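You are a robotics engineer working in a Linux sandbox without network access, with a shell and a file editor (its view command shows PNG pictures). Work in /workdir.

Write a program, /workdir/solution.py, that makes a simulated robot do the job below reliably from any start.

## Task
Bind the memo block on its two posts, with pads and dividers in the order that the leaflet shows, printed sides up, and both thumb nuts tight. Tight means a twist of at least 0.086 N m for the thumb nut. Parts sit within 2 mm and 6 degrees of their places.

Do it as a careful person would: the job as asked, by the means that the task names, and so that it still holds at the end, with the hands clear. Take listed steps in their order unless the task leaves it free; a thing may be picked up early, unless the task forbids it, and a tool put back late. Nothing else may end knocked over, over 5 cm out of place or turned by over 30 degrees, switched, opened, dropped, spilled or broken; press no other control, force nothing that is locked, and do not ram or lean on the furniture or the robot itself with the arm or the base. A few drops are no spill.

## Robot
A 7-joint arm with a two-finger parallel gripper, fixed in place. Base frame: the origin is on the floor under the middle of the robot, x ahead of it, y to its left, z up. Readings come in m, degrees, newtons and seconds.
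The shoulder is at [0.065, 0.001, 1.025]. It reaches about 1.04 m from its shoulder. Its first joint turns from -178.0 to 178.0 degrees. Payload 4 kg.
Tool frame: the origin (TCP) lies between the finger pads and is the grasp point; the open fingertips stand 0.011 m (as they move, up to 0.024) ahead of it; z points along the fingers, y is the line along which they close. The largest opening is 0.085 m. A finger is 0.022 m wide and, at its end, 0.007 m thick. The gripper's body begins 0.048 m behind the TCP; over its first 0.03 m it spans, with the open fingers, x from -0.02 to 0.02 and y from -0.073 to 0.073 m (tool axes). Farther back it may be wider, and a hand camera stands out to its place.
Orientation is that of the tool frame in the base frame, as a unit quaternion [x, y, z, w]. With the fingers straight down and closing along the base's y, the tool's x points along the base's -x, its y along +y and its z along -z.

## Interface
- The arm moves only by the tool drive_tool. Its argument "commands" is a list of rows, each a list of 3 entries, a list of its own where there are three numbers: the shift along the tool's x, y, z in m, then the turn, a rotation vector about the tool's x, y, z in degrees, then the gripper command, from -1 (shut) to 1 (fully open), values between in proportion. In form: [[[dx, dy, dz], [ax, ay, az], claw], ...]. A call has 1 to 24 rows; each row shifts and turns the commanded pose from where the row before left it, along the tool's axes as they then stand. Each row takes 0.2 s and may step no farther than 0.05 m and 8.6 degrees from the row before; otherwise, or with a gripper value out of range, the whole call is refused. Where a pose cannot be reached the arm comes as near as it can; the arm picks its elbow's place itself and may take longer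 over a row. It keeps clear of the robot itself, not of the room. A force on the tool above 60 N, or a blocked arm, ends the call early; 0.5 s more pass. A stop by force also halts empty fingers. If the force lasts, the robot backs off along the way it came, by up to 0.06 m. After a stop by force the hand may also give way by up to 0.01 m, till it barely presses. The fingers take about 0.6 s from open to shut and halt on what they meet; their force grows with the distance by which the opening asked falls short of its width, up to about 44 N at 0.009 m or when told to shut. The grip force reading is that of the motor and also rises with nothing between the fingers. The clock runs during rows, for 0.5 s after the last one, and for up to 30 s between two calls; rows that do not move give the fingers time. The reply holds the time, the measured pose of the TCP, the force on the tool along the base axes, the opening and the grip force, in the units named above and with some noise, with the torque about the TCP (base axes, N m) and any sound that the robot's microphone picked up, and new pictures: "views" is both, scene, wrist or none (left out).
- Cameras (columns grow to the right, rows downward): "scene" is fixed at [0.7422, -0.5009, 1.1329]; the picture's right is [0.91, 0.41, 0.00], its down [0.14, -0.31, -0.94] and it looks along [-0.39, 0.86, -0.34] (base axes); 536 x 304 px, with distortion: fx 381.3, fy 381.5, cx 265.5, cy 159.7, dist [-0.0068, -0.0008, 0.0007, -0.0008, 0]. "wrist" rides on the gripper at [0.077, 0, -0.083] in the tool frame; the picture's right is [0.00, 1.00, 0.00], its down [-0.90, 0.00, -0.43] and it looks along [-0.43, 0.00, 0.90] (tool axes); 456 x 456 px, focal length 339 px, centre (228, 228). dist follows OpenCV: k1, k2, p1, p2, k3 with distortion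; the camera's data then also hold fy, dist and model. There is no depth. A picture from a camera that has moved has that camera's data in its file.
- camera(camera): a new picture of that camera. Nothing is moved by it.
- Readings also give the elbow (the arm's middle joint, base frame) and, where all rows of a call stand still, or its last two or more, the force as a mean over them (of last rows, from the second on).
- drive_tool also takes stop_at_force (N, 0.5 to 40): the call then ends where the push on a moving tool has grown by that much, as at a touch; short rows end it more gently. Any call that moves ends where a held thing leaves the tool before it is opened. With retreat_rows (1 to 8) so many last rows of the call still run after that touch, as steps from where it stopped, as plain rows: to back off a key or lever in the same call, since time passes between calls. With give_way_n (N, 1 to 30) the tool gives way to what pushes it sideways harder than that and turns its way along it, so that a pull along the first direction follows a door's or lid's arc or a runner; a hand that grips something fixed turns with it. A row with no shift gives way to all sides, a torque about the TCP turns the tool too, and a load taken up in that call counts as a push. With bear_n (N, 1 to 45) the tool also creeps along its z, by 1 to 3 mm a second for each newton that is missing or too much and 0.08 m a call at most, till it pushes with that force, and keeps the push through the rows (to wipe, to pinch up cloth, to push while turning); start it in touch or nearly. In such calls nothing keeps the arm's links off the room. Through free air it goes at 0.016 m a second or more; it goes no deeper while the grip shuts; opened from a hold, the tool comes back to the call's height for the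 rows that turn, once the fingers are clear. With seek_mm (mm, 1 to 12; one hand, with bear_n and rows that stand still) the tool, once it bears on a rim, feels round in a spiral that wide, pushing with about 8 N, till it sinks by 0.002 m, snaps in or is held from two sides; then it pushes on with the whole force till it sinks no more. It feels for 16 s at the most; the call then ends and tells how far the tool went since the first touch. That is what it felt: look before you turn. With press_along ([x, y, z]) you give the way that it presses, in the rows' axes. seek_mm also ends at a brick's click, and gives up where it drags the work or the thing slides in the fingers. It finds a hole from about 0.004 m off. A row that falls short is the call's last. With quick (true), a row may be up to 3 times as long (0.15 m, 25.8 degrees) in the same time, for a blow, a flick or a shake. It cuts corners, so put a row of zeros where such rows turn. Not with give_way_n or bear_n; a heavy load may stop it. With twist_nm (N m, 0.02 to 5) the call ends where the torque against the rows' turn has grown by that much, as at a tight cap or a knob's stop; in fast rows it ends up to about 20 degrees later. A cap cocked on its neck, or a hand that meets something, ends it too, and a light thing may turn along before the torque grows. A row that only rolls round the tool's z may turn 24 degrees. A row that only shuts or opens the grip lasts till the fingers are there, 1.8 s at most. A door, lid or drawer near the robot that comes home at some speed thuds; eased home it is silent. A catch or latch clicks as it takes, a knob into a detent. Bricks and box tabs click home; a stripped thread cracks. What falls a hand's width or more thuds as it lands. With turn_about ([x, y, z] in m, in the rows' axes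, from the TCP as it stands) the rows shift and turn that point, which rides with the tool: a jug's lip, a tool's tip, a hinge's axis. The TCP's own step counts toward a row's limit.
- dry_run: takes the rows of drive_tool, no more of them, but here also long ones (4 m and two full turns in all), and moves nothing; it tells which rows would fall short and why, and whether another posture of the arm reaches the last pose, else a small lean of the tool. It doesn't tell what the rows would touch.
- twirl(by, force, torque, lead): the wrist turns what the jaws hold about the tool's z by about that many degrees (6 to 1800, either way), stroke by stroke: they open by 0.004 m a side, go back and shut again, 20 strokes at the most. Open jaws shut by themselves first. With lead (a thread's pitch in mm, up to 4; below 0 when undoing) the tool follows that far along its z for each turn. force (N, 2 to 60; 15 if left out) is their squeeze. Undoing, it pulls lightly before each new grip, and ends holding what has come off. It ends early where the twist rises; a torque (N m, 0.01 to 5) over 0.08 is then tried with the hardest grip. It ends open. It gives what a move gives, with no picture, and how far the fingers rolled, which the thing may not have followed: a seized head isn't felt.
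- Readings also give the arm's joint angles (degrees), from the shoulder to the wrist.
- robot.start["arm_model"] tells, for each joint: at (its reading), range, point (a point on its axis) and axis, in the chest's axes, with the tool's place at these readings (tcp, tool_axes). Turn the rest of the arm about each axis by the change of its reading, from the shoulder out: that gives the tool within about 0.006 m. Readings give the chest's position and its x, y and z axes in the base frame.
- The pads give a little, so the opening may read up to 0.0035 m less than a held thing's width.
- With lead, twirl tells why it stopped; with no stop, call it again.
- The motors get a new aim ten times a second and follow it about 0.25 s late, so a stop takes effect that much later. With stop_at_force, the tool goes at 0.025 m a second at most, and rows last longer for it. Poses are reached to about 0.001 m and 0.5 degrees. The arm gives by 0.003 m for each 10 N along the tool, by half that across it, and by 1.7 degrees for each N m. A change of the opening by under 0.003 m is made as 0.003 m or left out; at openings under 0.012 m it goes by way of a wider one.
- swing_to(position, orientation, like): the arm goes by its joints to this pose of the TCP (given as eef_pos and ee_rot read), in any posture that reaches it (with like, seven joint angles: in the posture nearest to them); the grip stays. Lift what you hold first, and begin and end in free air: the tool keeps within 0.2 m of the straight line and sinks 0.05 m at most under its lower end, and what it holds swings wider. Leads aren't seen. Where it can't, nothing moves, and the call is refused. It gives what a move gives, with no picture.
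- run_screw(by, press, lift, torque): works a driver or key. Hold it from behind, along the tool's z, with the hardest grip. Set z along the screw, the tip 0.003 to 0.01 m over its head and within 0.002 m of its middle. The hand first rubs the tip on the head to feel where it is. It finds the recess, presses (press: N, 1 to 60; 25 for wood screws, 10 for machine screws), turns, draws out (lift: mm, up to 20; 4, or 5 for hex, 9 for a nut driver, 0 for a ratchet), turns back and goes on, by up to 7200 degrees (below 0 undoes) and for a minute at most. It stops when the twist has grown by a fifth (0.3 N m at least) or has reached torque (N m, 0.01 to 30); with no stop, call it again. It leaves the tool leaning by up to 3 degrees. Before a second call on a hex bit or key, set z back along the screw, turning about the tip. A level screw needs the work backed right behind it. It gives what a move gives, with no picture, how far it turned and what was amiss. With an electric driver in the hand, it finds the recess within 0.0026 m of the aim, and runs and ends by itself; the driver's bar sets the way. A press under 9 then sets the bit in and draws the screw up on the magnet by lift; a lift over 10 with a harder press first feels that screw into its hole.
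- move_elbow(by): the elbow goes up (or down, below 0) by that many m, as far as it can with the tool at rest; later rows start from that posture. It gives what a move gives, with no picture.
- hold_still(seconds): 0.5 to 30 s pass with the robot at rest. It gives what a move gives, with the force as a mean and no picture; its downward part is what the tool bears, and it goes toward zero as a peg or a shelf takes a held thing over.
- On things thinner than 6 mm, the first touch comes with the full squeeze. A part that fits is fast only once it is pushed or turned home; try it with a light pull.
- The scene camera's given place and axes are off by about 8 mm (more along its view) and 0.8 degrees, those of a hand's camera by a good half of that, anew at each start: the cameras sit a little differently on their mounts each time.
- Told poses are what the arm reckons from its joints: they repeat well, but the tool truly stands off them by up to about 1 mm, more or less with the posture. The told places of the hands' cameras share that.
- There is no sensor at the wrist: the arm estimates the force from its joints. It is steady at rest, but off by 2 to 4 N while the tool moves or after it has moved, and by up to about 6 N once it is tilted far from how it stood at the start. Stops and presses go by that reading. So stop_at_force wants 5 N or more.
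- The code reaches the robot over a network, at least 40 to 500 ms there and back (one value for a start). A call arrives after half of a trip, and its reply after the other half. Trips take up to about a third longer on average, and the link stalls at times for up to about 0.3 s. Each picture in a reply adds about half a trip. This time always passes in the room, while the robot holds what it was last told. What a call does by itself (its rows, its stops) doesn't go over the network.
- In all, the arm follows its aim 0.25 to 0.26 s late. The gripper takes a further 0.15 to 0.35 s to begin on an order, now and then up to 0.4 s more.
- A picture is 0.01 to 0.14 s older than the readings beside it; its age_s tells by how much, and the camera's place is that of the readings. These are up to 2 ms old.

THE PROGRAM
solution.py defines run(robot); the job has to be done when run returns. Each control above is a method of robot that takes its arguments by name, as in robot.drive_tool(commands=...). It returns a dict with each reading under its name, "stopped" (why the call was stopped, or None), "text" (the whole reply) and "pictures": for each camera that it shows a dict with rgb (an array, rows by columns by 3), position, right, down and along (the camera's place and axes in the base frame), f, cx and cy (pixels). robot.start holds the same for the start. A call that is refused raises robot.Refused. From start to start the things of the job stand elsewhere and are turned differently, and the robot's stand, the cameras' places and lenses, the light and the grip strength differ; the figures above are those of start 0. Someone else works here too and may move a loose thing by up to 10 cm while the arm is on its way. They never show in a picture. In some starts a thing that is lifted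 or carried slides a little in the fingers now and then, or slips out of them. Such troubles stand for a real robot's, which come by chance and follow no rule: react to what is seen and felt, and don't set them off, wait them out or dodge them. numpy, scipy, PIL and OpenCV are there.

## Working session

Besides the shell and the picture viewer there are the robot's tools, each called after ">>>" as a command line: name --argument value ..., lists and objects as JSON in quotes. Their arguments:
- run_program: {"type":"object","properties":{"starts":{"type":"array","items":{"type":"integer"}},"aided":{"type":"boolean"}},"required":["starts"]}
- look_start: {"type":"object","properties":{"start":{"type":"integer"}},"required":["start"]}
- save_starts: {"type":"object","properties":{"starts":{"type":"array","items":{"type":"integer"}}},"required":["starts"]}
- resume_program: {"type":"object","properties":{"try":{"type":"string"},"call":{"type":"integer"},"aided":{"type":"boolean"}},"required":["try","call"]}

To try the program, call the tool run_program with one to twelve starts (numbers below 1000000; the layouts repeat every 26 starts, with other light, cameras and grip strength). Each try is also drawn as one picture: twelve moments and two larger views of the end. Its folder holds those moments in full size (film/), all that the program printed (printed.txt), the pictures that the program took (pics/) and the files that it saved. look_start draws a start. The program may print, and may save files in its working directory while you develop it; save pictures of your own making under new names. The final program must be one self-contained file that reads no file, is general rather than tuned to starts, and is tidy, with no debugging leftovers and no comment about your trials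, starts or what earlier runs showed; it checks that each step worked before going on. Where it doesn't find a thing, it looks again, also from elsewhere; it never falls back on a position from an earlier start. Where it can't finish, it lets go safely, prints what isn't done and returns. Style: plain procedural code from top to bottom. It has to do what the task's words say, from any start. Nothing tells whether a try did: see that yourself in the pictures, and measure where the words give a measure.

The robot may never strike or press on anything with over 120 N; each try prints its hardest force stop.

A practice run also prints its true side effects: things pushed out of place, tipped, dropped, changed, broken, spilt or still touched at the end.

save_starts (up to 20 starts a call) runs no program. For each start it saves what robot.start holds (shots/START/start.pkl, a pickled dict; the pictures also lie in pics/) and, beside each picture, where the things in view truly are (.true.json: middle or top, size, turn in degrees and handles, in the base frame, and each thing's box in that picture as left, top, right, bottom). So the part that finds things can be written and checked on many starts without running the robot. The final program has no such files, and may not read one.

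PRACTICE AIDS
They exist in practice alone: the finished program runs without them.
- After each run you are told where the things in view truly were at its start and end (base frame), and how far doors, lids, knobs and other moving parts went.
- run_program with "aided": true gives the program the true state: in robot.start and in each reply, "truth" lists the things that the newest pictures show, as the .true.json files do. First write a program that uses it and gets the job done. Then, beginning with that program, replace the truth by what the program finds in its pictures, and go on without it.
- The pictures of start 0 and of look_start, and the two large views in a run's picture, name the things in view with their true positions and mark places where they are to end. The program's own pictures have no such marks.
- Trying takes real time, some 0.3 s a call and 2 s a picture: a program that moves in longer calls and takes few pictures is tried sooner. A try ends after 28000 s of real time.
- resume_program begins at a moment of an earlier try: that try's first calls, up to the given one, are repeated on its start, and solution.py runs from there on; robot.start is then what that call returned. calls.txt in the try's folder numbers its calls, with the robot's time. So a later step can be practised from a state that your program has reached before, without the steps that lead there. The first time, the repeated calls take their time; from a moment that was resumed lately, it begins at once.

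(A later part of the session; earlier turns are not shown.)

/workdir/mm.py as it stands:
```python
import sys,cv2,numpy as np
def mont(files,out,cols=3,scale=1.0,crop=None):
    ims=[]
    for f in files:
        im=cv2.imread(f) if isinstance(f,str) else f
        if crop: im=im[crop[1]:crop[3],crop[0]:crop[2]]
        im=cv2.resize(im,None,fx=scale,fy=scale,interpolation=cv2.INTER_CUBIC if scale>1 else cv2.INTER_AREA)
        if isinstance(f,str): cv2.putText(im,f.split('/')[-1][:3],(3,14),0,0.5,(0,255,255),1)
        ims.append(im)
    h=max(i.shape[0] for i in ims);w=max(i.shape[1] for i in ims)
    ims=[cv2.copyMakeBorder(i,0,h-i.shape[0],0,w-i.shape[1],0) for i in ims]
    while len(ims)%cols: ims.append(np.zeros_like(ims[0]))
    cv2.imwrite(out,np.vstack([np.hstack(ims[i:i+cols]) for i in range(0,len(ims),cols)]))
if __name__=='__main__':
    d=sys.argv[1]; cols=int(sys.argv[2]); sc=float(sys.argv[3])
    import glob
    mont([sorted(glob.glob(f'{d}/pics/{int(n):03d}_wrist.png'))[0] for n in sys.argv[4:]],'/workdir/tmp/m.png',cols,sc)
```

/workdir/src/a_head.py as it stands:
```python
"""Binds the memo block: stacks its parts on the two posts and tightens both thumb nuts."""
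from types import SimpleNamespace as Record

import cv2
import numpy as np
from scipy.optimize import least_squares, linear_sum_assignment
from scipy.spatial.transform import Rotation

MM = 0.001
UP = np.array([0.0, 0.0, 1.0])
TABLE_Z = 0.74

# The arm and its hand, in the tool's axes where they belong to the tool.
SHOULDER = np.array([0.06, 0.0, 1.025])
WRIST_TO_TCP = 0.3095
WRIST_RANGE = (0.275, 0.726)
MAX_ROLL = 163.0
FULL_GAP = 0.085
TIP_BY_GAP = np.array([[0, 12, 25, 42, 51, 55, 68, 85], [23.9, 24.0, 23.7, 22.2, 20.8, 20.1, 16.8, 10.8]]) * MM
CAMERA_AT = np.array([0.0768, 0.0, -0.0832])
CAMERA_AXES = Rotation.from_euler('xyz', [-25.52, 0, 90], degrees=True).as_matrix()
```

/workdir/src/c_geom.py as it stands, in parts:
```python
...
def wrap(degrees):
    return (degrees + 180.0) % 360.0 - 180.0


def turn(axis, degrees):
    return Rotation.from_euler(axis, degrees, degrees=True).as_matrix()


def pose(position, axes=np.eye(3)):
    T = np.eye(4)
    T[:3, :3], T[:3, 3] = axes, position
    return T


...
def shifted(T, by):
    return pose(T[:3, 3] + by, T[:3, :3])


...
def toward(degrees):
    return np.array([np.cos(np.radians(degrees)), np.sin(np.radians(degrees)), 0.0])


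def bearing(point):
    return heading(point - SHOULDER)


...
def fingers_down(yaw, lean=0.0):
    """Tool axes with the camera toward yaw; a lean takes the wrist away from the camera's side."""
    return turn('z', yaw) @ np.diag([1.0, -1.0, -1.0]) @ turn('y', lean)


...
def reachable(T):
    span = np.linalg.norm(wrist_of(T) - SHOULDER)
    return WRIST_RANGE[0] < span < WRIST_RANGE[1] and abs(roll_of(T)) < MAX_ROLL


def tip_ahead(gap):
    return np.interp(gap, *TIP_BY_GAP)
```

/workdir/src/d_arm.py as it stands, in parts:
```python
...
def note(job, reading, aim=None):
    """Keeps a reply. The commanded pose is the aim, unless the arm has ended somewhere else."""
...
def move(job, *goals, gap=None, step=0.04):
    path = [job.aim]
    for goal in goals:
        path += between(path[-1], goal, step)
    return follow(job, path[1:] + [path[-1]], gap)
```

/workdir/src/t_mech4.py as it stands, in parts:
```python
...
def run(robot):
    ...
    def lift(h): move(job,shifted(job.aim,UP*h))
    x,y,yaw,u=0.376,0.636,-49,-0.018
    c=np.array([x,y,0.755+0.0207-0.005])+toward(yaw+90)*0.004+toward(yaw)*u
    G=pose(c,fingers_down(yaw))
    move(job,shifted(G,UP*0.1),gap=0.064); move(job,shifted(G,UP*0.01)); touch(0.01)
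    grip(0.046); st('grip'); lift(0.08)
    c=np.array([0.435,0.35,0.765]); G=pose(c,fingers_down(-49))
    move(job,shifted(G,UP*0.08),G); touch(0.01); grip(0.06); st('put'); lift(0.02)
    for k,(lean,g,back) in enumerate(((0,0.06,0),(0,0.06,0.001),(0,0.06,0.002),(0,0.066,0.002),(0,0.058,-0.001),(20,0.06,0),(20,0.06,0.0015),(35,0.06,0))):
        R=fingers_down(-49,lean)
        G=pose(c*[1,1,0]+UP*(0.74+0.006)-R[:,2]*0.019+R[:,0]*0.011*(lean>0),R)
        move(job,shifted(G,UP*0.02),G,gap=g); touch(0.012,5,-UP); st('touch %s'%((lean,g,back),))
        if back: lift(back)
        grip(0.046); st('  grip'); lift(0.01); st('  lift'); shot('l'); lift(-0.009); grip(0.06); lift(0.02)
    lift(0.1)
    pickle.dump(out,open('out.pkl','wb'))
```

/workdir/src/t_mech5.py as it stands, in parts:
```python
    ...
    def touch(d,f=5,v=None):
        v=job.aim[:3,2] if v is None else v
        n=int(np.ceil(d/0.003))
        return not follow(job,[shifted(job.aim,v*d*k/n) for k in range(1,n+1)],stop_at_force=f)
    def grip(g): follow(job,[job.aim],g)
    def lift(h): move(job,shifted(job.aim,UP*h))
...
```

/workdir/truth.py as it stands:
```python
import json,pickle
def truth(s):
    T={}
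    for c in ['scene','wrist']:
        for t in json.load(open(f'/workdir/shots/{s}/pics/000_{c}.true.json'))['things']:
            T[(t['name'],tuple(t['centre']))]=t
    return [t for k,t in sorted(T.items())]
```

>>> run_program --starts '[12]'

```text
start 12: the program ran to its end; ended at 158 s after 117 calls; force stops 0; side effects: none; picture: runs/013_start12/film.png
truly, at the start (base frame, m): memo block base middle [0.555, 0.416, 0.773], turned -24.0 degrees; blue paper pad middle [0.345, 0.845, 0.742], turned 110.0 degrees; purple tab divider middle [0.711, 0.326, 0.754], turned -45.0 degrees; green paper pad middle [0.089, 0.676, 0.752], turned 160.0 degrees; teal tab divider middle [0.376, 0.636, 0.754], turned -49.0 degrees; yellow paper pad middle [0.793, 0.296, 0.754], turned 123.0 degrees; red tab divider middle [0.238, 0.515, 0.754], turned -49.0 degrees; orange paper pad middle [0.459, 0.537, 0.742], turned -168.0 degrees; white tab divider middle [0.816, 0.22, 0.754], turned -46.0 degrees; pink paper pad middle [0.328, 0.459, 0.751], turned 145.0 degrees; floral memo cover middle [0.778, 0.028, 0.745], turned -160.0 degrees; brass binding strip middle [0.689, 0.092, 0.754], turned -45.0 degrees; thumb nut middle [0.515, 0.202, 0.75], turned 30.0 degrees; thumb nut middle [0.492, 0.267, 0.746], turned 98.0 degrees; cover board middle [0.701, 0.21, 0.746], turned -45.0 degrees
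truly, at the end (base frame, m): memo block base middle [0.555, 0.416, 0.773], turned -24.0 degrees; blue paper pad middle [0.345, 0.845, 0.742], turned 110.0 degrees; purple tab divider middle [0.711, 0.326, 0.754], turned -45.0 degrees; green paper pad middle [0.089, 0.676, 0.752], turned 160.0 degrees; teal tab divider middle [0.449, 0.332, 0.741], turned -51.0 degrees; yellow paper pad middle [0.793, 0.296, 0.754], turned 123.0 degrees; red tab divider middle [0.238, 0.515, 0.754], turned -49.0 degrees; orange paper pad middle [0.459, 0.537, 0.742], turned -168.0 degrees; white tab divider middle [0.816, 0.22, 0.754], turned -46.0 degrees; pink paper pad middle [0.328, 0.459, 0.751], turned 145.0 degrees; floral memo cover middle [0.778, 0.028, 0.745], turned -160.0 degrees; brass binding strip middle [0.689, 0.092, 0.754], turned -45.0 degrees; thumb nut middle [0.515, 0.202, 0.75], turned 30.0 degrees; thumb nut middle [0.492, 0.267, 0.746], turned 98.0 degrees; cover board middle [0.701, 0.21, 0.746], turned -45.0 degrees; memo block leaflet middle [0.677, 0.608, 0.873], turned -45.0 degrees
grip 12.4 [0.3667, 0.6522, 0.7707] off [-0.3  0.4  0. ] F [-1.2, -1.3, -0.4] gap 0.0519 23.0  
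put 20.2 [0.4354, 0.3498, 0.7605] off [ 0.4 -0.2  0. ] F [0.3, -0.3, 0.2] gap 0.06 0.1  
(0, 0, 0.001, 1) 0.7587 0.7621 0.0487 0.0
(4, 0, 0.001, 0) 0.7596 0.7631 0.0461 0.0
(8, 0, 0.001, 0) 0.76 0.7618 0.0516 22.4
(12, 0, 0.001, 0) 0.7604 0.7622 0.0519 22.8
(12, 0, 0.0, 0) 0.7604 0.7624 0.0516 24.8
(12, 0, 0.002, 0) 0.7603 0.7629 0.0513 21.4
(12, 0, 0.003, 0) 0.7607 0.7634 0.0461 0.2
(12, 1, 0.001, 0) 0.7609 0.7636 0.0461 0.0
(12, -1, 0.001, 0) 0.7611 0.7632 0.0461 0.0
(20, 2, 0.001, 0) 0.7623 0.7644 0.0464 0.0
(20, 0, 0.003, 0) 0.761 0.7646 0.0464 0.0
(-12, 0, 0.001, 0) 0.7603 0.763 0.0464 0.0
(0, 0, 0.001, 2) 0.7586 0.7645 0.0 28.5
```

```bash
cd /workdir; python3 - <<'E'
s=open('src/t_mech4.py').read()
i=s.index('    for k,(lean,g,back)')
s=s[:i]+'''    def trial(lean,roll,back,dy=0,skew=0,g=0.06,close=0.046):
        R=fingers_down(-49+skew,lean)@turn('x',roll)
        G=pose(c*[1,1,0]+UP*(0.74+0.008)-R[:,2]*tip_ahead(g)+R[:,0]*0.011*np.sign(lean)+R[:,1]*dy-toward(-49)*0.004,R)
        move(job,shifted(G,UP*0.02),G,gap=g); touch(0.012,5,-UP); z=job.tool[2,3]
        if back: lift(back)
        grip(close)
        z1=job.tool[2,3]; lift(0.01); ok=job.reading['grip_force']>10
        s='%s %.4f %.4f %.4f %s'%((lean,roll,back,dy,skew,g),z,z1,job.reading['finger_gap'],'OK' if ok else 'fail'); lift(-0.009); grip(0.06); lift(0.02)
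        return ok,s
    for t in ((-12,0,0.001),(12,1,0),(12,-1,0),(12,2,0),(20,-2,0),(12,0,0,0.002),(12,0,0.001,-0.002),(20,0,0.001,0.003,0,0.064),(12,0,0.001,0,3,0.064),(0,0,0,0,3),(6,0,0),(25,3,0)):
        ok,s=trial(*t); print(s)
        if not ok or len(t)>3:
            ok,s=trial(20,0,0.002,0,0,0.07); print('     recentre',s)
    lift(0.1)
'''
open('src/t_mech5.py','w').write(s)
E
cat src/a_head.py src/c_geom.py src/d_arm.py src/t_mech5.py > solution.py
```

```text
(no output)
```

>>> run_program --starts '[12]'

```text
start 12: the program ran to its end; ended at 240 s after 171 calls; force stops 0; side effects: none; picture: runs/014_start12/film.png
truly, at the start (base frame, m): memo block base middle [0.555, 0.416, 0.773], turned -24.0 degrees; blue paper pad middle [0.345, 0.845, 0.742], turned 110.0 degrees; purple tab divider middle [0.711, 0.326, 0.754], turned -45.0 degrees; green paper pad middle [0.089, 0.676, 0.752], turned 160.0 degrees; teal tab divider middle [0.376, 0.636, 0.754], turned -49.0 degrees; yellow paper pad middle [0.793, 0.296, 0.754], turned 123.0 degrees; red tab divider middle [0.238, 0.515, 0.754], turned -49.0 degrees; orange paper pad middle [0.459, 0.537, 0.742], turned -168.0 degrees; white tab divider middle [0.816, 0.22, 0.754], turned -46.0 degrees; pink paper pad middle [0.328, 0.459, 0.751], turned 145.0 degrees; floral memo cover middle [0.778, 0.028, 0.745], turned -160.0 degrees; brass binding strip middle [0.689, 0.092, 0.754], turned -45.0 degrees; thumb nut middle [0.515, 0.202, 0.75], turned 30.0 degrees; thumb nut middle [0.492, 0.267, 0.746], turned 98.0 degrees; cover board middle [0.701, 0.21, 0.746], turned -45.0 degrees
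truly, at the end (base frame, m): memo block base middle [0.555, 0.416, 0.773], turned -24.0 degrees; blue paper pad middle [0.345, 0.845, 0.742], turned 110.0 degrees; purple tab divider middle [0.711, 0.326, 0.754], turned -45.0 degrees; green paper pad middle [0.089, 0.676, 0.752], turned 160.0 degrees; teal tab divider middle [0.455, 0.32, 0.741], turned -49.0 degrees; yellow paper pad middle [0.793, 0.296, 0.754], turned 123.0 degrees; red tab divider middle [0.238, 0.515, 0.754], turned -49.0 degrees; orange paper pad middle [0.459, 0.537, 0.742], turned -168.0 degrees; white tab divider middle [0.816, 0.22, 0.754], turned -46.0 degrees; pink paper pad middle [0.328, 0.459, 0.751], turned 145.0 degrees; floral memo cover middle [0.778, 0.028, 0.745], turned -160.0 degrees; brass binding strip middle [0.689, 0.092, 0.754], turned -45.0 degrees; thumb nut middle [0.515, 0.202, 0.75], turned 30.0 degrees; thumb nut middle [0.495, 0.265, 0.746], turned 97.0 degrees; cover board middle [0.701, 0.21, 0.746], turned -45.0 degrees; memo block leaflet middle [0.677, 0.608, 0.873], turned -45.0 degrees
grip 12.4 [0.3667, 0.6522, 0.7707] off [-0.3  0.4  0. ] F [-1.2, -1.3, -0.4] gap 0.0519 23.0  
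put 20.2 [0.4354, 0.3498, 0.7605] off [ 0.4 -0.2  0. ] F [0.3, -0.3, 0.2] gap 0.06 0.1  
(-12, 0, 0.001, 0, 0, 0.06) 0.7606 0.7622 0.0519 OK
(12, 1, 0, 0, 0, 0.06) 0.7609 0.7627 0.0513 OK
(12, -1, 0, 0, 0, 0.06) 0.7608 0.7637 0.0455 fail
     recentre (20, 0, 0.002, 0, 0, 0.07) 0.7588 0.7631 0.0516 OK
(12, 2, 0, 0, 0, 0.06) 0.7616 0.7639 0.0464 fail
     recentre (20, 0, 0.002, 0, 0, 0.07) 0.7584 0.7630 0.0516 OK
(20, -2, 0, 0, 0, 0.06) 0.7620 0.7642 0.0464 fail
     recentre (20, 0, 0.002, 0, 0, 0.07) 0.7585 0.7632 0.0519 OK
(12, 0, 0, 0.002, 0, 0.06) 0.7602 0.7626 0.0516 OK
     recentre (20, 0, 0.002, 0, 0, 0.07) 0.7587 0.7629 0.0516 OK
(12, 0, 0.001, -0.002, 0, 0.06) 0.7605 0.7623 0.0516 OK
     recentre (20, 0, 0.002, 0, 0, 0.07) 0.7586 0.7631 0.0516 OK
(20, 0, 0.001, 0.003, 0, 0.064) 0.7602 0.7631 0.0516 OK
     recentre (20, 0, 0.002, 0, 0, 0.07) 0.7584 0.7630 0.0519 OK
(12, 0, 0.001, 0, 3, 0.064) 0.7594 0.7623 0.0516 OK
     recentre (20, 0, 0.002, 0, 0, 0.07) 0.7586 0.7631 0.0519 OK
(0, 0, 0, 0, 3, 0.06) 0.7584 0.7629 0.0473 fail
     recentre (20, 0, 0.002, 0, 0, 0.07) 0.7586 0.7629 0.0516 OK
(6, 0, 0, 0, 0, 0.06) 0.7596 0.7613 0.0516 OK
(25, 3, 0, 0, 0, 0.06) 0.7629 0.7649 0.0455 fail
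     recentre (20, 0, 0.002, 0, 0, 0.07) 0.7590 0.7632 0.0516 OK
```

```bash
cd /workdir
cat > src/t_collect.py <<'E'
import pickle,time
def run(robot):
    job=Record(robot=robot,gap=FULL_GAP); note(job,robot.start)
    T={}
    def upd(r):
        for t in r.get('truth',[]):
            if not any(k[0]==t['name'] and np.linalg.norm(np.array(k[1])-t['centre'])<0.02 for k in T): T[(t['name'],tuple(t['centre']))]=t
    upd(robot.start)
    out=[]
    def shot(tag,*G,gap=FULL_GAP):
        ok=move(job,*G,gap=gap)
        r=robot.camera(camera='wrist'); upd(r)
        out.append(dict(tag=tag,pic=r['pictures']['wrist'],tool=job.tool,gap=job.reading['finger_gap'],truth=r['truth']))
    def cam(p,yaw,lean):
        R=fingers_down(yaw,lean); return pose(np.array(p)-R@CAMERA_AT,R)
    base=[t for t in T.values() if 'base' in t['name']][0]
    b=np.array(base['centre']); az=bearing(b)
    for k in (2,1,0,-1,-2):
        a=az+20*k
        shot('survey',cam(SHOULDER*[1,1,0]+toward(a)*0.46+UP*1.22,a,40))
    shot('leaflet',cam(SHOULDER*[1,1,0]+toward(az)*0.42+UP*1.2,az,64))
    y=base['yaw']
    y=y if abs(wrap(y+90-az))<90 else y+180
    shot('base',cam(b*[1,1,0]+UP*0.98,y+90,16))
    for yy in (y,y+180):
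        G=cam(b*[1,1,0]+UP*0.97+toward(yy)*0.02,yy,12)
        if reachable(G): shot('base',G)
    move(job,shifted(job.aim,UP*0.03))
    things=[t for t in T.values() if any(w in t['name'] for w in ('paper pad','tab divider','memo cover','binding strip','thumb nut'))]
    for t in sorted(things,key=lambda t:bearing(np.array(t['centre']))):
        c=np.array(t['centre']); a=bearing(c); r=np.linalg.norm((c-SHOULDER)[:2])
        if r>0.8: G=cam(c*[1,1,0]+UP*0.96-toward(a)*0.04,a,28)
        else: G=cam(c*[1,1,0]+UP*0.96,a,16)
        shot(t['name'],G)
        y=t['yaw'] if abs(wrap(t['yaw']-a))<90 else t['yaw']+180
        if 'nut' in t['name']: y=a
        for lean in (12,24,36):
            R=fingers_down(y,lean); H=pose(c+UP*0.07-R[:,2]*0.02,R)
            if reachable(H) and not (r>0.7 and 30<a-az+45<68):
                shot(t['name']+' 2',H,gap=0.064); move(job,shifted(H,UP*0.04)); break
    pickle.dump(dict(start={k:v for k,v in robot.start.items()},shots=out,truth=list(T.values())),open('out.pkl','wb'))
E
cat src/a_head.py src/c_geom.py src/d_arm.py src/t_collect.py > solution.py; rm data/d*.pkl; df -h . | tail -1
```

```text
/dev/vda        252G  1.6G   80G   2% /
```

>>> run_program --starts '[104,105,107,109,112,113,115,116,118,122,123,129]' --aided true

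```text
start 104: the program ran to its end; ended at 108 s after 85 calls; force stops 0; side effects: none; picture: runs/015_start104/film.png
truly, at the start (base frame, m): memo block base middle [0.394, 0.421, 0.773], turned 118.0 degrees; blue paper pad middle [0.115, 0.451, 0.757], turned 115.0 degrees; purple tab divider middle [0.563, 0.231, 0.754], turned -45.0 degrees; green paper pad middle [0.01, 0.553, 0.755], turned -48.0 degrees; teal tab divider middle [0.244, 0.561, 0.754], turned -48.0 degrees; yellow paper pad middle [0.479, 0.006, 0.752], turned -155.0 degrees; red tab divider middle [0.107, 0.438, 0.754], turned -48.0 degrees; orange paper pad middle [0.144, 0.734, 0.753], turned 26.0 degrees; white tab divider middle [0.668, 0.125, 0.754], turned -45.0 degrees; pink paper pad middle [0.191, 0.595, 0.757], turned 62.0 degrees; floral memo cover middle [0.674, 0.266, 0.744], turned 15.0 degrees; brass binding strip middle [0.541, -0.002, 0.754], turned -46.0 degrees; thumb nut middle [0.359, 0.232, 0.746], turned -73.0 degrees; thumb nut middle [0.235, 0.365, 0.746], turned 90.0 degrees; pad board middle [0.128, 0.558, 0.746], turned -48.0 degrees
truly, at the end (base frame, m): memo block base middle [0.394, 0.421, 0.773], turned 118.0 degrees; blue paper pad middle [0.115, 0.451, 0.757], turned 115.0 degrees; purple tab divider middle [0.563, 0.231, 0.754], turned -45.0 degrees; green paper pad middle [0.01, 0.553, 0.755], turned -48.0 degrees; teal tab divider middle [0.244, 0.561, 0.754], turned -48.0 degrees; yellow paper pad middle [0.479, 0.006, 0.752], turned -155.0 degrees; red tab divider middle [0.107, 0.438, 0.754], turned -48.0 degrees; orange paper pad middle [0.144, 0.734, 0.753], turned 26.0 degrees; white tab divider middle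 [0.668, 0.125, 0.754], turned -45.0 degrees; pink paper pad middle [0.191, 0.595, 0.757], turned 62.0 degrees; floral memo cover middle [0.674, 0.266, 0.744], turned 15.0 degrees; brass binding strip middle [0.541, -0.002, 0.754], turned -46.0 degrees; thumb nut middle [0.359, 0.232, 0.746], turned -73.0 degrees; thumb nut middle [0.235, 0.365, 0.746], turned 90.0 degrees; pad board middle [0.128, 0.558, 0.746], turned -48.0 degrees

start 105: the program ran to its end; ended at 110 s after 79 calls; force stops 0; side effects: none; picture: runs/015_start105/film.png
truly, at the start (base frame, m): memo block base middle [0.453, 0.47, 0.773], turned 84.0 degrees; blue paper pad middle [0.334, 0.578, 0.755], turned -45.0 degrees; purple tab divider middle [0.695, 0.31, 0.754], turned -42.0 degrees; green paper pad middle [0.087, 0.645, 0.75], turned -57.0 degrees; teal tab divider middle [0.397, 0.64, 0.754], turned -45.0 degrees; yellow paper pad middle [0.566, 0.366, 0.742], turned -75.0 degrees; red tab divider middle [0.267, 0.51, 0.754], turned -45.0 degrees; orange paper pad middle [0.33, 0.779, 0.75], turned -11.0 degrees; white tab divider middle [0.807, 0.21, 0.754], turned -42.0 degrees; pink paper pad middle [0.221, 0.554, 0.757], turned 99.0 degrees; floral memo cover middle [0.792, 0.055, 0.749], turned 142.0 degrees; brass binding strip middle [0.688, 0.076, 0.754], turned -42.0 degrees; thumb nut middle [0.592, 0.094, 0.748], turned 3.0 degrees; thumb nut middle [0.466, 0.301, 0.746], turned 152.0 degrees; pad board middle [0.281, 0.631, 0.746], turned -45.0 degrees
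truly, at the end (base frame, m): memo block base middle [0.453, 0.47, 0.773], turned 84.0 degrees; blue paper pad middle [0.334, 0.578, 0.755], turned -45.0 degrees; purple tab divider middle [0.695, 0.31, 0.754], turned -42.0 degrees; green paper pad middle [0.087, 0.645, 0.75], turned -57.0 degrees; teal tab divider middle [0.397, 0.64, 0.754], turned -45.0 degrees; yellow paper pad middle [0.566, 0.366, 0.742], turned -75.0 degrees; red tab divider middle [0.267, 0.51, 0.754], turned -45.0 degrees; orange paper pad middle [0.33, 0.779, 0.75], turned -11.0 degrees; white tab divider middle [0.807, 0.21, 0.754], turned -42.0 degrees; pink paper pad middle [0.221, 0.554, 0.757], turned 99.0 degrees; floral memo cover middle [0.792, 0.055, 0.749], turned 142.0 degrees; brass binding strip middle [0.688, 0.076, 0.754], turned -42.0 degrees; thumb nut middle [0.592, 0.094, 0.748], turned 3.0 degrees; thumb nut middle [0.466, 0.301, 0.746], turned 152.0 degrees; pad board middle [0.281, 0.631, 0.746], turned -45.0 degrees; crayon pack middle [-0.109, 0.926, 0.748], turned 39.0 degrees

start 107: the program ran to its end; ended at 126 s after 85 calls; force stops 0; side effects: none; picture: runs/015_start107/film.png
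truly, at the start (base frame, m): memo block base middle [0.359, 0.461, 0.773], turned -15.0 degrees; blue paper pad middle [0.051, 0.624, 0.753], turned 57.0 degrees; purple tab divider middle [0.564, 0.312, 0.754], turned -41.0 degrees; green paper pad middle [-0.011, 0.737, 0.746], turned 55.0 degrees; teal tab divider middle [0.253, 0.653, 0.754], turned -46.0 degrees; yellow paper pad middle [0.72, 0.248, 0.753], turned 17.0 degrees; red tab divider middle [0.122, 0.524, 0.754], turned -46.0 degrees; orange paper pad middle [0.184, 0.792, 0.75], turned -87.0 degrees; white tab divider middle [0.677, 0.214, 0.754], turned -41.0 degrees; pink paper pad middle [0.105, 0.457, 0.746], turned 132.0 degrees; floral memo cover middle [0.546, 0.093, 0.756], turned 72.0 degrees; thumb nut middle [0.419, 0.317, 0.746], turned -107.0 degrees; thumb nut middle [0.253, 0.392, 0.746], turned 178.0 degrees
truly, at the end (base frame, m): memo block base middle [0.359, 0.461, 0.773], turned -15.0 degrees; blue paper pad middle [0.051, 0.624, 0.753], turned 57.0 degrees; purple tab divider middle [0.564, 0.312, 0.754], turned -41.0 degrees; green paper pad middle [-0.011, 0.737, 0.746], turned 55.0 degrees; teal tab divider middle [0.253, 0.653, 0.754], turned -46.0 degrees; yellow paper pad middle [0.72, 0.248, 0.753], turned 17.0 degrees; red tab divider middle [0.122, 0.524, 0.754], turned -46.0 degrees; orange paper pad middle [0.184, 0.792, 0.75], turned -87.0 degrees; white tab divider middle [0.677, 0.214, 0.754], turned -41.0 degrees; pink paper pad middle [0.105, 0.457, 0.746], turned 132.0 degrees; floral memo cover middle [0.546, 0.093, 0.756], turned 72.0 degrees; thumb nut middle [0.419, 0.317, 0.746], turned -107.0 degrees; thumb nut middle [0.253, 0.392, 0.746],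 turned 178.0 degrees; pad board middle [0.138, 0.645, 0.746], turned -46.0 degrees

start 109: the program ran to its end; ended at 96 s after 86 calls; force stops 0; side effects: none; picture: runs/015_start109/film.png
truly, at the start (base frame, m): memo block base middle [0.375, 0.285, 0.773], turned 3.0 degrees; blue paper pad middle [0.201, 0.334, 0.751], turned -129.0 degrees; purple tab divider middle [0.574, 0.237, 0.754], turned -46.0 degrees; green paper pad middle [0.025, 0.597, 0.75], turned 15.0 degrees; teal tab divider middle [0.291, 0.534, 0.754], turned -45.0 degrees; yellow paper pad middle [0.597, -0.053, 0.751], turned -160.0 degrees; red tab divider middle [0.161, 0.404, 0.754], turned -45.0 degrees; orange paper pad middle [0.329, 0.717, 0.742], turned -86.0 degrees; white tab divider middle [0.679, 0.13, 0.754], turned -46.0 degrees; pink paper pad middle [0.287, 0.523, 0.757], turned 168.0 degrees; floral memo cover middle [0.538, 0.012, 0.756], turned -151.0 degrees; brass binding strip middle [0.549, 0.004, 0.754], turned -46.0 degrees; thumb nut middle [0.498, 0.334, 0.746], turned -64.0 degrees; thumb nut middle [0.495, 0.171, 0.752], turned -129.0 degrees; pad board middle [0.175, 0.525, 0.746], turned -45.0 degrees; memo block leaflet middle [0.576, 0.48, 0.873], turned -45.0 degrees
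truly, at the end (base frame, m): memo block base middle [0.375, 0.285, 0.773], turned 3.0 degrees; blue paper pad middle [0.201, 0.334, 0.751], turned -129.0 degrees; purple tab divider middle [0.574, 0.237, 0.754], turned -46.0 degrees; green paper pad middle [0.025, 0.597, 0.75], turned 15.0 degrees; teal tab divider middle [0.291, 0.534, 0.754], turned -45.0 degrees; yellow paper pad middle [0.597, -0.053, 0.751], turned -160.0 degrees; red tab divider middle [0.161, 0.404, 0.754], turned -45.0 degrees; orange paper pad middle [0.329, 0.717, 0.742], turned -86.0 degrees; white tab divider middle [0.679, 0.13, 0.754], turned -46.0 degrees; pink paper pad middle [0.287, 0.523, 0.757], turned 168.0 degrees; floral memo cover middle [0.538, 0.012, 0.756], turned -151.0 degrees; brass binding strip middle [0.549, 0.004, 0.754], turned -46.0 degrees; thumb nut middle [0.498, 0.334, 0.746], turned -64.0 degrees; thumb nut middle [0.495, 0.171, 0.752], turned -129.0 degrees; pad board middle [0.175, 0.525, 0.746], turned -45.0 degrees; memo block leaflet middle [0.576, 0.48, 0.873], turned -45.0 degrees

start 112: the program ran to its end; ended at 134 s after 82 calls; force stops 0; side effects: none; picture: runs/015_start112/film.png
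truly, at the start (base frame, m): memo block base middle [0.477, 0.356, 0.773], turned -143.0 degrees; blue paper pad middle [0.207, 0.692, 0.754], turned -125.0 degrees; purple tab divider middle [0.672, 0.253, 0.754], turned -44.0 degrees; green paper pad middle [0.161, 0.531, 0.754], turned 132.0 degrees; teal tab divider middle [0.366, 0.586, 0.754], turned -39.0 degrees; yellow paper pad middle [0.621, 0.231, 0.756], turned -6.0 degrees; red tab divider middle [0.25, 0.444, 0.754], turned -40.0 degrees; orange paper pad middle [0.324, 0.653, 0.756], turned 22.0 degrees; white tab divider middle [0.779, 0.148, 0.754], turned -44.0 degrees; pink paper pad middle [0.297, 0.376, 0.75], turned -140.0 degrees; floral memo cover middle [0.733, -0.011, 0.749], turned 97.0 degrees; brass binding strip middle [0.653, 0.019, 0.754], turned -44.0 degrees; thumb nut middle [0.578, 0.428, 0.746], turned -7.0 degrees; thumb nut middle [0.929, 0.237, 0.746], turned 95.0 degrees; cover board middle [0.664, 0.137, 0.746], turned -44.0 degrees
truly, at the end (base frame, m): memo block base middle [0.477, 0.356, 0.773], turned -143.0 degrees; blue paper pad middle [0.207, 0.692, 0.754], turned -125.0 degrees; purple tab divider middle [0.672, 0.253, 0.754], turned -44.0 degrees; green paper pad middle [0.161, 0.531, 0.754], turned 132.0 degrees; teal tab divider middle [0.366, 0.586, 0.754], turned -39.0 degrees; yellow paper pad middle [0.621, 0.231, 0.756], turned -6.0 degrees; red tab divider middle [0.25, 0.444, 0.754], turned -40.0 degrees; orange paper pad middle [0.324, 0.653, 0.756], turned 22.0 degrees; white tab divider middle [0.779, 0.148, 0.754], turned -44.0 degrees; pink paper pad middle [0.297, 0.376, 0.75], turned -140.0 degrees; floral memo cover middle [0.733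, -0.011, 0.749], turned 97.0 degrees; brass binding strip middle [0.653, 0.019, 0.754], turned -44.0 degrees; thumb nut middle [0.578, 0.428, 0.746], turned -7.0 degrees; thumb nut middle [0.929, 0.237, 0.746], turned 95.0 degrees; pad board middle [0.253, 0.566, 0.746], turned -39.0 degrees

start 113: the program ran to its end; ended at 120 s after 83 calls; force stops 0; side effects: none; picture: runs/015_start113/film.png
truly, at the start (base frame, m): memo block base middle [0.458, 0.417, 0.773], turned 8.0 degrees; blue paper pad middle [0.276, 0.738, 0.747], turned -161.0 degrees; purple tab divider middle [0.64, 0.326, 0.754], turned -45.0 degrees; green paper pad middle [0.027, 0.62, 0.752], turned 150.0 degrees; teal tab divider middle [0.33, 0.593, 0.754], turned -49.0 degrees; yellow paper pad middle [0.781, 0.36, 0.742], turned 95.0 degrees; red tab divider middle [0.192, 0.472, 0.754], turned -49.0 degrees; orange paper pad middle [0.21, 0.467, 0.757], turned 135.0 degrees; white tab divider middle [0.746, 0.22, 0.754], turned -45.0 degrees; pink paper pad middle [0.141, 0.662, 0.754], turned -36.0 degrees; floral memo cover middle [0.567, 0.312, 0.753], turned 143.0 degrees; brass binding strip middle [0.619, 0.093, 0.754], turned -45.0 degrees; thumb nut middle [0.571, 0.046, 0.746], turned -124.0 degrees; thumb nut middle [0.396, 0.301, 0.746], turned -5.0 degrees; cover board middle [0.631, 0.211, 0.746], turned -45.0 degrees
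truly, at the end (base frame, m): memo block base middle [0.458, 0.417, 0.773], turned 8.0 degrees; blue paper pad middle [0.276, 0.738, 0.747], turned -161.0 degrees; purple tab divider middle [0.64, 0.326, 0.754], turned -45.0 degrees; green paper pad middle [0.027, 0.62, 0.752], turned 150.0 degrees; teal tab divider middle [0.33, 0.593, 0.754], turned -49.0 degrees; yellow paper pad middle [0.781, 0.36, 0.742], turned 95.0 degrees; red tab divider middle [0.192, 0.472, 0.754], turned -49.0 degrees; orange paper pad middle [0.21, 0.467, 0.757], turned 135.0 degrees; white tab divider middle [0.746, 0.22, 0.754], turned -45.0 degrees; pink paper pad middle [0.141, 0.662, 0.754], turned -36.0 degrees; floral memo cover middle [0.567, 0.312, 0.753], turned 143.0 degrees; brass binding strip middle [0.619, 0.093, 0.754], turned -45.0 degrees; thumb nut middle [0.571, 0.046, 0.746], turned -124.0 degrees; thumb nut middle [0.396, 0.301, 0.746], turned -5.0 degrees; pad board middle [0.214, 0.592, 0.746], turned -49.0 degrees; crayon pack middle [-0.18, 0.926, 0.748], turned 39.0 degrees

start 115: the program ran to its end; ended at 70 s after 84 calls; force stops 0; side effects: none; picture: runs/015_start115/film.png
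truly, at the start (base frame, m): memo block base middle [0.586, 0.048, 0.773], turned -146.0 degrees; blue paper pad middle [0.398, 0.246, 0.757], turned 27.0 degrees; purple tab divider middle [0.622, -0.155, 0.754], turned -91.0 degrees; green paper pad middle [0.419, 0.479, 0.751], turned 94.0 degrees; teal tab divider middle [0.603, 0.236, 0.754], turned -100.0 degrees; yellow paper pad middle [0.433, 0.001, 0.742], turned 60.0 degrees; red tab divider middle [0.421, 0.267, 0.754], turned -100.0 degrees; orange paper pad middle [0.592, 0.217, 0.757], turned 52.0 degrees; white tab divider middle [0.619, -0.305, 0.754], turned -91.0 degrees; pink paper pad middle [0.559, 0.455, 0.754], turned 74.0 degrees; floral memo cover middle [0.574, -0.131, 0.753], turned 29.0 degrees; brass binding strip middle [0.439, -0.301, 0.754], turned -91.0 degrees; thumb nut middle [0.473, -0.408, 0.746], turned 40.0 degrees; thumb nut middle [0.445, -0.102, 0.752], turned -135.0 degrees; cover board middle [0.533, -0.228, 0.746], turned -91.0 degrees; memo block leaflet middle [0.809, 0.008, 0.873], turned -89.0 degrees
truly, at the end (base frame, m): memo block base middle [0.586, 0.048, 0.773], turned -146.0 degrees; blue paper pad middle [0.398, 0.246, 0.757], turned 27.0 degrees; purple tab divider middle [0.622, -0.155, 0.754], turned -91.0 degrees; green paper pad middle [0.419, 0.479, 0.751], turned 94.0 degrees; teal tab divider middle [0.603, 0.236, 0.754], turned -100.0 degrees; yellow paper pad middle [0.433, 0.001, 0.742], turned 60.0 degrees; red tab divider middle [0.421, 0.267, 0.754], turned -100.0 degrees; orange paper pad middle [0.592, 0.217, 0.757], turned 52.0 degrees; white tab divider middle [0.619, -0.305, 0.754], turned -91.0 degrees; pink paper pad middle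 [0.559, 0.455, 0.754], turned 74.0 degrees; floral memo cover middle [0.574, -0.131, 0.753], turned 29.0 degrees; brass binding strip middle [0.439, -0.301, 0.754], turned -91.0 degrees; thumb nut middle [0.473, -0.408, 0.746], turned 40.0 degrees; thumb nut middle [0.445, -0.102, 0.752], turned -135.0 degrees; memo block leaflet middle [0.809, 0.008, 0.873], turned -89.0 degrees; cover board middle [0.533, -0.228, 0.746], turned -91.0 degrees

start 116: the program ran to its end; ended at 97 s after 75 calls; force stops 0; side effects: none; picture: runs/015_start116/film.png
truly, at the start (base frame, m): memo block base middle [0.555, 0.416, 0.773], turned -24.0 degrees; blue paper pad middle [0.345, 0.845, 0.742], turned 110.0 degrees; purple tab divider middle [0.711, 0.326, 0.754], turned -45.0 degrees; green paper pad middle [0.089, 0.676, 0.752], turned 160.0 degrees; teal tab divider middle [0.376, 0.636, 0.754], turned -49.0 degrees; yellow paper pad middle [0.793, 0.296, 0.754], turned 123.0 degrees; red tab divider middle [0.238, 0.515, 0.754], turned -49.0 degrees; orange paper pad middle [0.459, 0.537, 0.742], turned -168.0 degrees; white tab divider middle [0.816, 0.22, 0.754], turned -46.0 degrees; pink paper pad middle [0.328, 0.459, 0.751], turned 145.0 degrees; floral memo cover middle [0.778, 0.028, 0.745], turned -160.0 degrees; brass binding strip middle [0.689, 0.092, 0.754], turned -45.0 degrees; thumb nut middle [0.515, 0.202, 0.75], turned 30.0 degrees; thumb nut middle [0.492, 0.267, 0.746], turned 98.0 degrees
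truly, at the end (base frame, m): memo block base middle [0.555, 0.416, 0.773], turned -24.0 degrees; blue paper pad middle [0.345, 0.845, 0.742], turned 110.0 degrees; purple tab divider middle [0.711, 0.326, 0.754], turned -45.0 degrees; green paper pad middle [0.089, 0.676, 0.752], turned 160.0 degrees; teal tab divider middle [0.376, 0.636, 0.754], turned -49.0 degrees; yellow paper pad middle [0.793, 0.296, 0.754], turned 123.0 degrees; red tab divider middle [0.238, 0.515, 0.754], turned -49.0 degrees; orange paper pad middle [0.459, 0.537, 0.742], turned -168.0 degrees; white tab divider middle [0.816, 0.22, 0.754], turned -46.0 degrees; pink paper pad middle [0.328, 0.459, 0.751], turned 145.0 degrees; floral memo cover middle [0.778, 0.028, 0.745], turned -160.0 degrees; brass binding strip middle [0.689, 0.092, 0.754], turned -45.0 degrees; thumb nut middle [0.515, 0.202, 0.75], turned 30.0 degrees; thumb nut middle [0.492, 0.267, 0.746], turned 98.0 degrees; pad board middle [0.26, 0.634, 0.746], turned -49.0 degrees; crayon pack middle [-0.109, 0.926, 0.748], turned 39.0 degrees

start 118: the program ran to its end; ended at 135 s after 79 calls; force stops 0; side effects: none; picture: runs/015_start118/film.png
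truly, at the start (base frame, m): memo block base middle [0.593, 0.428, 0.773], turned -46.0 degrees; blue paper pad middle [0.467, 0.487, 0.742], turned 50.0 degrees; purple tab divider middle [0.764, 0.283, 0.754], turned -46.0 degrees; green paper pad middle [0.151, 0.643, 0.753], turned -126.0 degrees; teal tab divider middle [0.407, 0.575, 0.754], turned -52.0 degrees; yellow paper pad middle [0.523, 0.305, 0.742], turned 38.0 degrees; red tab divider middle [0.261, 0.461, 0.759], turned -52.0 degrees; orange paper pad middle [0.309, 0.773, 0.749], turned 166.0 degrees; white tab divider middle [0.869, 0.175, 0.754], turned -46.0 degrees; pink paper pad middle [0.22, 0.469, 0.754], turned -141.0 degrees; floral memo cover middle [0.749, 0.03, 0.756], turned -145.0 degrees; brass binding strip middle [0.74, 0.05, 0.754], turned -46.0 degrees; thumb nut middle [0.376, 0.389, 0.746], turned -116.0 degrees; thumb nut middle [0.617, 0.07, 0.746], turned 85.0 degrees; pad board middle [0.291, 0.58, 0.746], turned -52.0 degrees
truly, at the end (base frame, m): memo block base middle [0.593, 0.428, 0.773], turned -46.0 degrees; blue paper pad middle [0.467, 0.487, 0.742], turned 50.0 degrees; purple tab divider middle [0.764, 0.283, 0.754], turned -46.0 degrees; green paper pad middle [0.151, 0.643, 0.753], turned -126.0 degrees; teal tab divider middle [0.407, 0.575, 0.754], turned -52.0 degrees; yellow paper pad middle [0.523, 0.305, 0.742], turned 38.0 degrees; red tab divider middle [0.261, 0.461, 0.759], turned -52.0 degrees; orange paper pad middle [0.309, 0.773, 0.749], turned 166.0 degrees; white tab divider middle [0.869, 0.175, 0.754], turned -46.0 degrees; pink paper pad middle [0.22, 0.469, 0.754], turned -141.0 degrees; floral memo cover middle [0.749, 0.03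, 0.756], turned -145.0 degrees; brass binding strip middle [0.74, 0.05, 0.754], turned -46.0 degrees; thumb nut middle [0.376, 0.389, 0.746], turned -116.0 degrees; thumb nut middle [0.617, 0.07, 0.746], turned 85.0 degrees; pad board middle [0.291, 0.58, 0.746], turned -52.0 degrees

start 122: the program ran to its end; ended at 115 s after 82 calls; force stops 0; side effects: none; picture: runs/015_start122/film.png
truly, at the start (base frame, m): memo block base middle [0.441, 0.471, 0.773], turned -62.0 degrees; blue paper pad middle [0.274, 0.561, 0.753], turned 121.0 degrees; purple tab divider middle [0.594, 0.37, 0.754], turned -49.0 degrees; green paper pad middle [0.017, 0.635, 0.752], turned 120.0 degrees; teal tab divider middle [0.293, 0.675, 0.754], turned -43.0 degrees; yellow paper pad middle [0.402, 0.266, 0.75], turned 179.0 degrees; red tab divider middle [0.167, 0.54, 0.757], turned -43.0 degrees; orange paper pad middle [0.146, 0.516, 0.754], turned -146.0 degrees; white tab divider middle [0.691, 0.255, 0.754], turned -49.0 degrees; pink paper pad middle [0.08, 0.726, 0.755], turned 156.0 degrees; floral memo cover middle [0.684, 0.235, 0.756], turned 53.0 degrees; brass binding strip middle [0.554, 0.139, 0.754], turned -49.0 degrees; thumb nut middle [0.539, 0.084, 0.749], turned 32.0 degrees; thumb nut middle [0.604, 0.038, 0.746], turned -105.0 degrees
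truly, at the end (base frame, m): memo block base middle [0.441, 0.471, 0.773], turned -62.0 degrees; blue paper pad middle [0.274, 0.561, 0.753], turned 121.0 degrees; purple tab divider middle [0.594, 0.37, 0.754], turned -49.0 degrees; green paper pad middle [0.017, 0.635, 0.752], turned 120.0 degrees; teal tab divider middle [0.293, 0.675, 0.754], turned -43.0 degrees; yellow paper pad middle [0.402, 0.266, 0.75], turned 179.0 degrees; red tab divider middle [0.167, 0.54, 0.757], turned -43.0 degrees; orange paper pad middle [0.146, 0.516, 0.754], turned -146.0 degrees; white tab divider middle [0.691, 0.255, 0.754], turned -49.0 degrees; pink paper pad middle [0.08, 0.726, 0.755], turned 156.0 degrees; floral memo cover middle [0.684, 0.235, 0.756], turned 53.0 degrees; brass binding strip middle [0.554, 0.139, 0.754], turned -49.0 degrees; thumb nut middle [0.539, 0.084, 0.749], turned 32.0 degrees; thumb nut middle [0.604, 0.038, 0.746], turned -105.0 degrees; pad board middle [0.178, 0.662, 0.746], turned -43.0 degrees; crayon pack middle [-0.215, 0.962, 0.748], turned 39.0 degrees

start 123: the program ran to its end; ended at 112 s after 85 calls; force stops 0; side effects: none; picture: runs/015_start123/film.png
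truly, at the start (base frame, m): memo block base middle [0.411, 0.363, 0.773], turned -75.0 degrees; blue paper pad middle [0.286, 0.508, 0.754], turned -88.0 degrees; purple tab divider middle [0.568, 0.243, 0.754], turned -46.0 degrees; green paper pad middle [0.068, 0.449, 0.753], turned 111.0 degrees; teal tab divider middle [0.246, 0.573, 0.754], turned -49.0 degrees; yellow paper pad middle [0.477, 0.046, 0.753], turned 53.0 degrees; red tab divider middle [0.106, 0.452, 0.758], turned -49.0 degrees; orange paper pad middle [0.207, 0.667, 0.754], turned -105.0 degrees; white tab divider middle [0.672, 0.135, 0.754], turned -46.0 degrees; pink paper pad middle [0.22, 0.33, 0.742], turned 111.0 degrees; floral memo cover middle [0.68, 0.058, 0.754], turned -35.0 degrees; brass binding strip middle [0.542, 0.01, 0.754], turned -46.0 degrees; thumb nut middle [0.734, 0.264, 0.746], turned 128.0 degrees; thumb nut middle [0.382, 0.07, 0.746], turned 37.0 degrees; pad board middle [0.13, 0.572, 0.746], turned -49.0 degrees
truly, at the end (base frame, m): memo block base middle [0.411, 0.363, 0.773], turned -75.0 degrees; blue paper pad middle [0.286, 0.508, 0.754], turned -88.0 degrees; green paper pad middle [0.068, 0.449, 0.753], turned 111.0 degrees; teal tab divider middle [0.246, 0.573, 0.754], turned -49.0 degrees; yellow paper pad middle [0.477, 0.046, 0.753], turned 53.0 degrees; red tab divider middle [0.106, 0.452, 0.758], turned -49.0 degrees; orange paper pad middle [0.207, 0.667, 0.754], turned -105.0 degrees; pink paper pad middle [0.22, 0.33, 0.742], turned 111.0 degrees; floral memo cover middle [0.68, 0.058, 0.754], turned -35.0 degrees; brass binding strip middle [0.542, 0.01, 0.754], turned -46.0 degrees; thumb nut middle [0.734, 0.264, 0.746],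 turned 128.0 degrees; thumb nut middle [0.382, 0.07, 0.746], turned 37.0 degrees; pad board middle [0.13, 0.572, 0.746], turned -49.0 degrees

start 129: the program ran to its end; ended at 154 s after 81 calls; force stops 0; side effects: none; picture: runs/015_start129/film.png
truly, at the start (base frame, m): memo block base middle [0.472, 0.457, 0.773], turned -19.0 degrees; blue paper pad middle [0.378, 0.306, 0.742], turned 139.0 degrees; purple tab divider middle [0.637, 0.304, 0.754], turned -46.0 degrees; green paper pad middle [0.339, 0.565, 0.757], turned 109.0 degrees; teal tab divider middle [0.35, 0.584, 0.754], turned -46.0 degrees; yellow paper pad middle [0.588, 0.288, 0.754], turned 72.0 degrees; red tab divider middle [0.218, 0.455, 0.754], turned -46.0 degrees; orange paper pad middle [0.26, 0.743, 0.751], turned 159.0 degrees; white tab divider middle [0.742, 0.197, 0.754], turned -46.0 degrees; pink paper pad middle [0.132, 0.681, 0.752], turned -32.0 degrees; floral memo cover middle [0.681, 0.269, 0.756], turned -72.0 degrees; brass binding strip middle [0.614, 0.071, 0.754], turned -46.0 degrees; thumb nut middle [0.528, 0.104, 0.752], turned -161.0 degrees; thumb nut middle [0.877, 0.259, 0.746], turned 40.0 degrees; pad board middle [0.234, 0.576, 0.746], turned -46.0 degrees
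truly, at the end (base frame, m): memo block base middle [0.472, 0.457, 0.773], turned -19.0 degrees; blue paper pad middle [0.378, 0.306, 0.742], turned 139.0 degrees; purple tab divider middle [0.637, 0.304, 0.754], turned -46.0 degrees; green paper pad middle [0.339, 0.565, 0.757], turned 109.0 degrees; teal tab divider middle [0.35, 0.584, 0.754], turned -46.0 degrees; yellow paper pad middle [0.588, 0.288, 0.754], turned 72.0 degrees; red tab divider middle [0.218, 0.455, 0.754], turned -46.0 degrees; orange paper pad middle [0.26, 0.743, 0.751], turned 159.0 degrees; white tab divider middle [0.742, 0.197, 0.754], turned -46.0 degrees; pink paper pad middle [0.132, 0.681, 0.752], turned -32.0 degrees; floral memo cover middle [0.681, 0.269, 0.756], turned -72.0 degrees; brass binding strip middle [0.614, 0.071, 0.754], turned -46.0 degrees; thumb nut middle [0.528, 0.104, 0.752], turned -161.0 degrees; thumb nut middle [0.877, 0.259, 0.746], turned 40.0 degrees; pad board middle [0.234, 0.576, 0.746], turned -46.0 degrees; crayon pack middle [-0.144, 0.891, 0.748], turned 39.0 degrees
```

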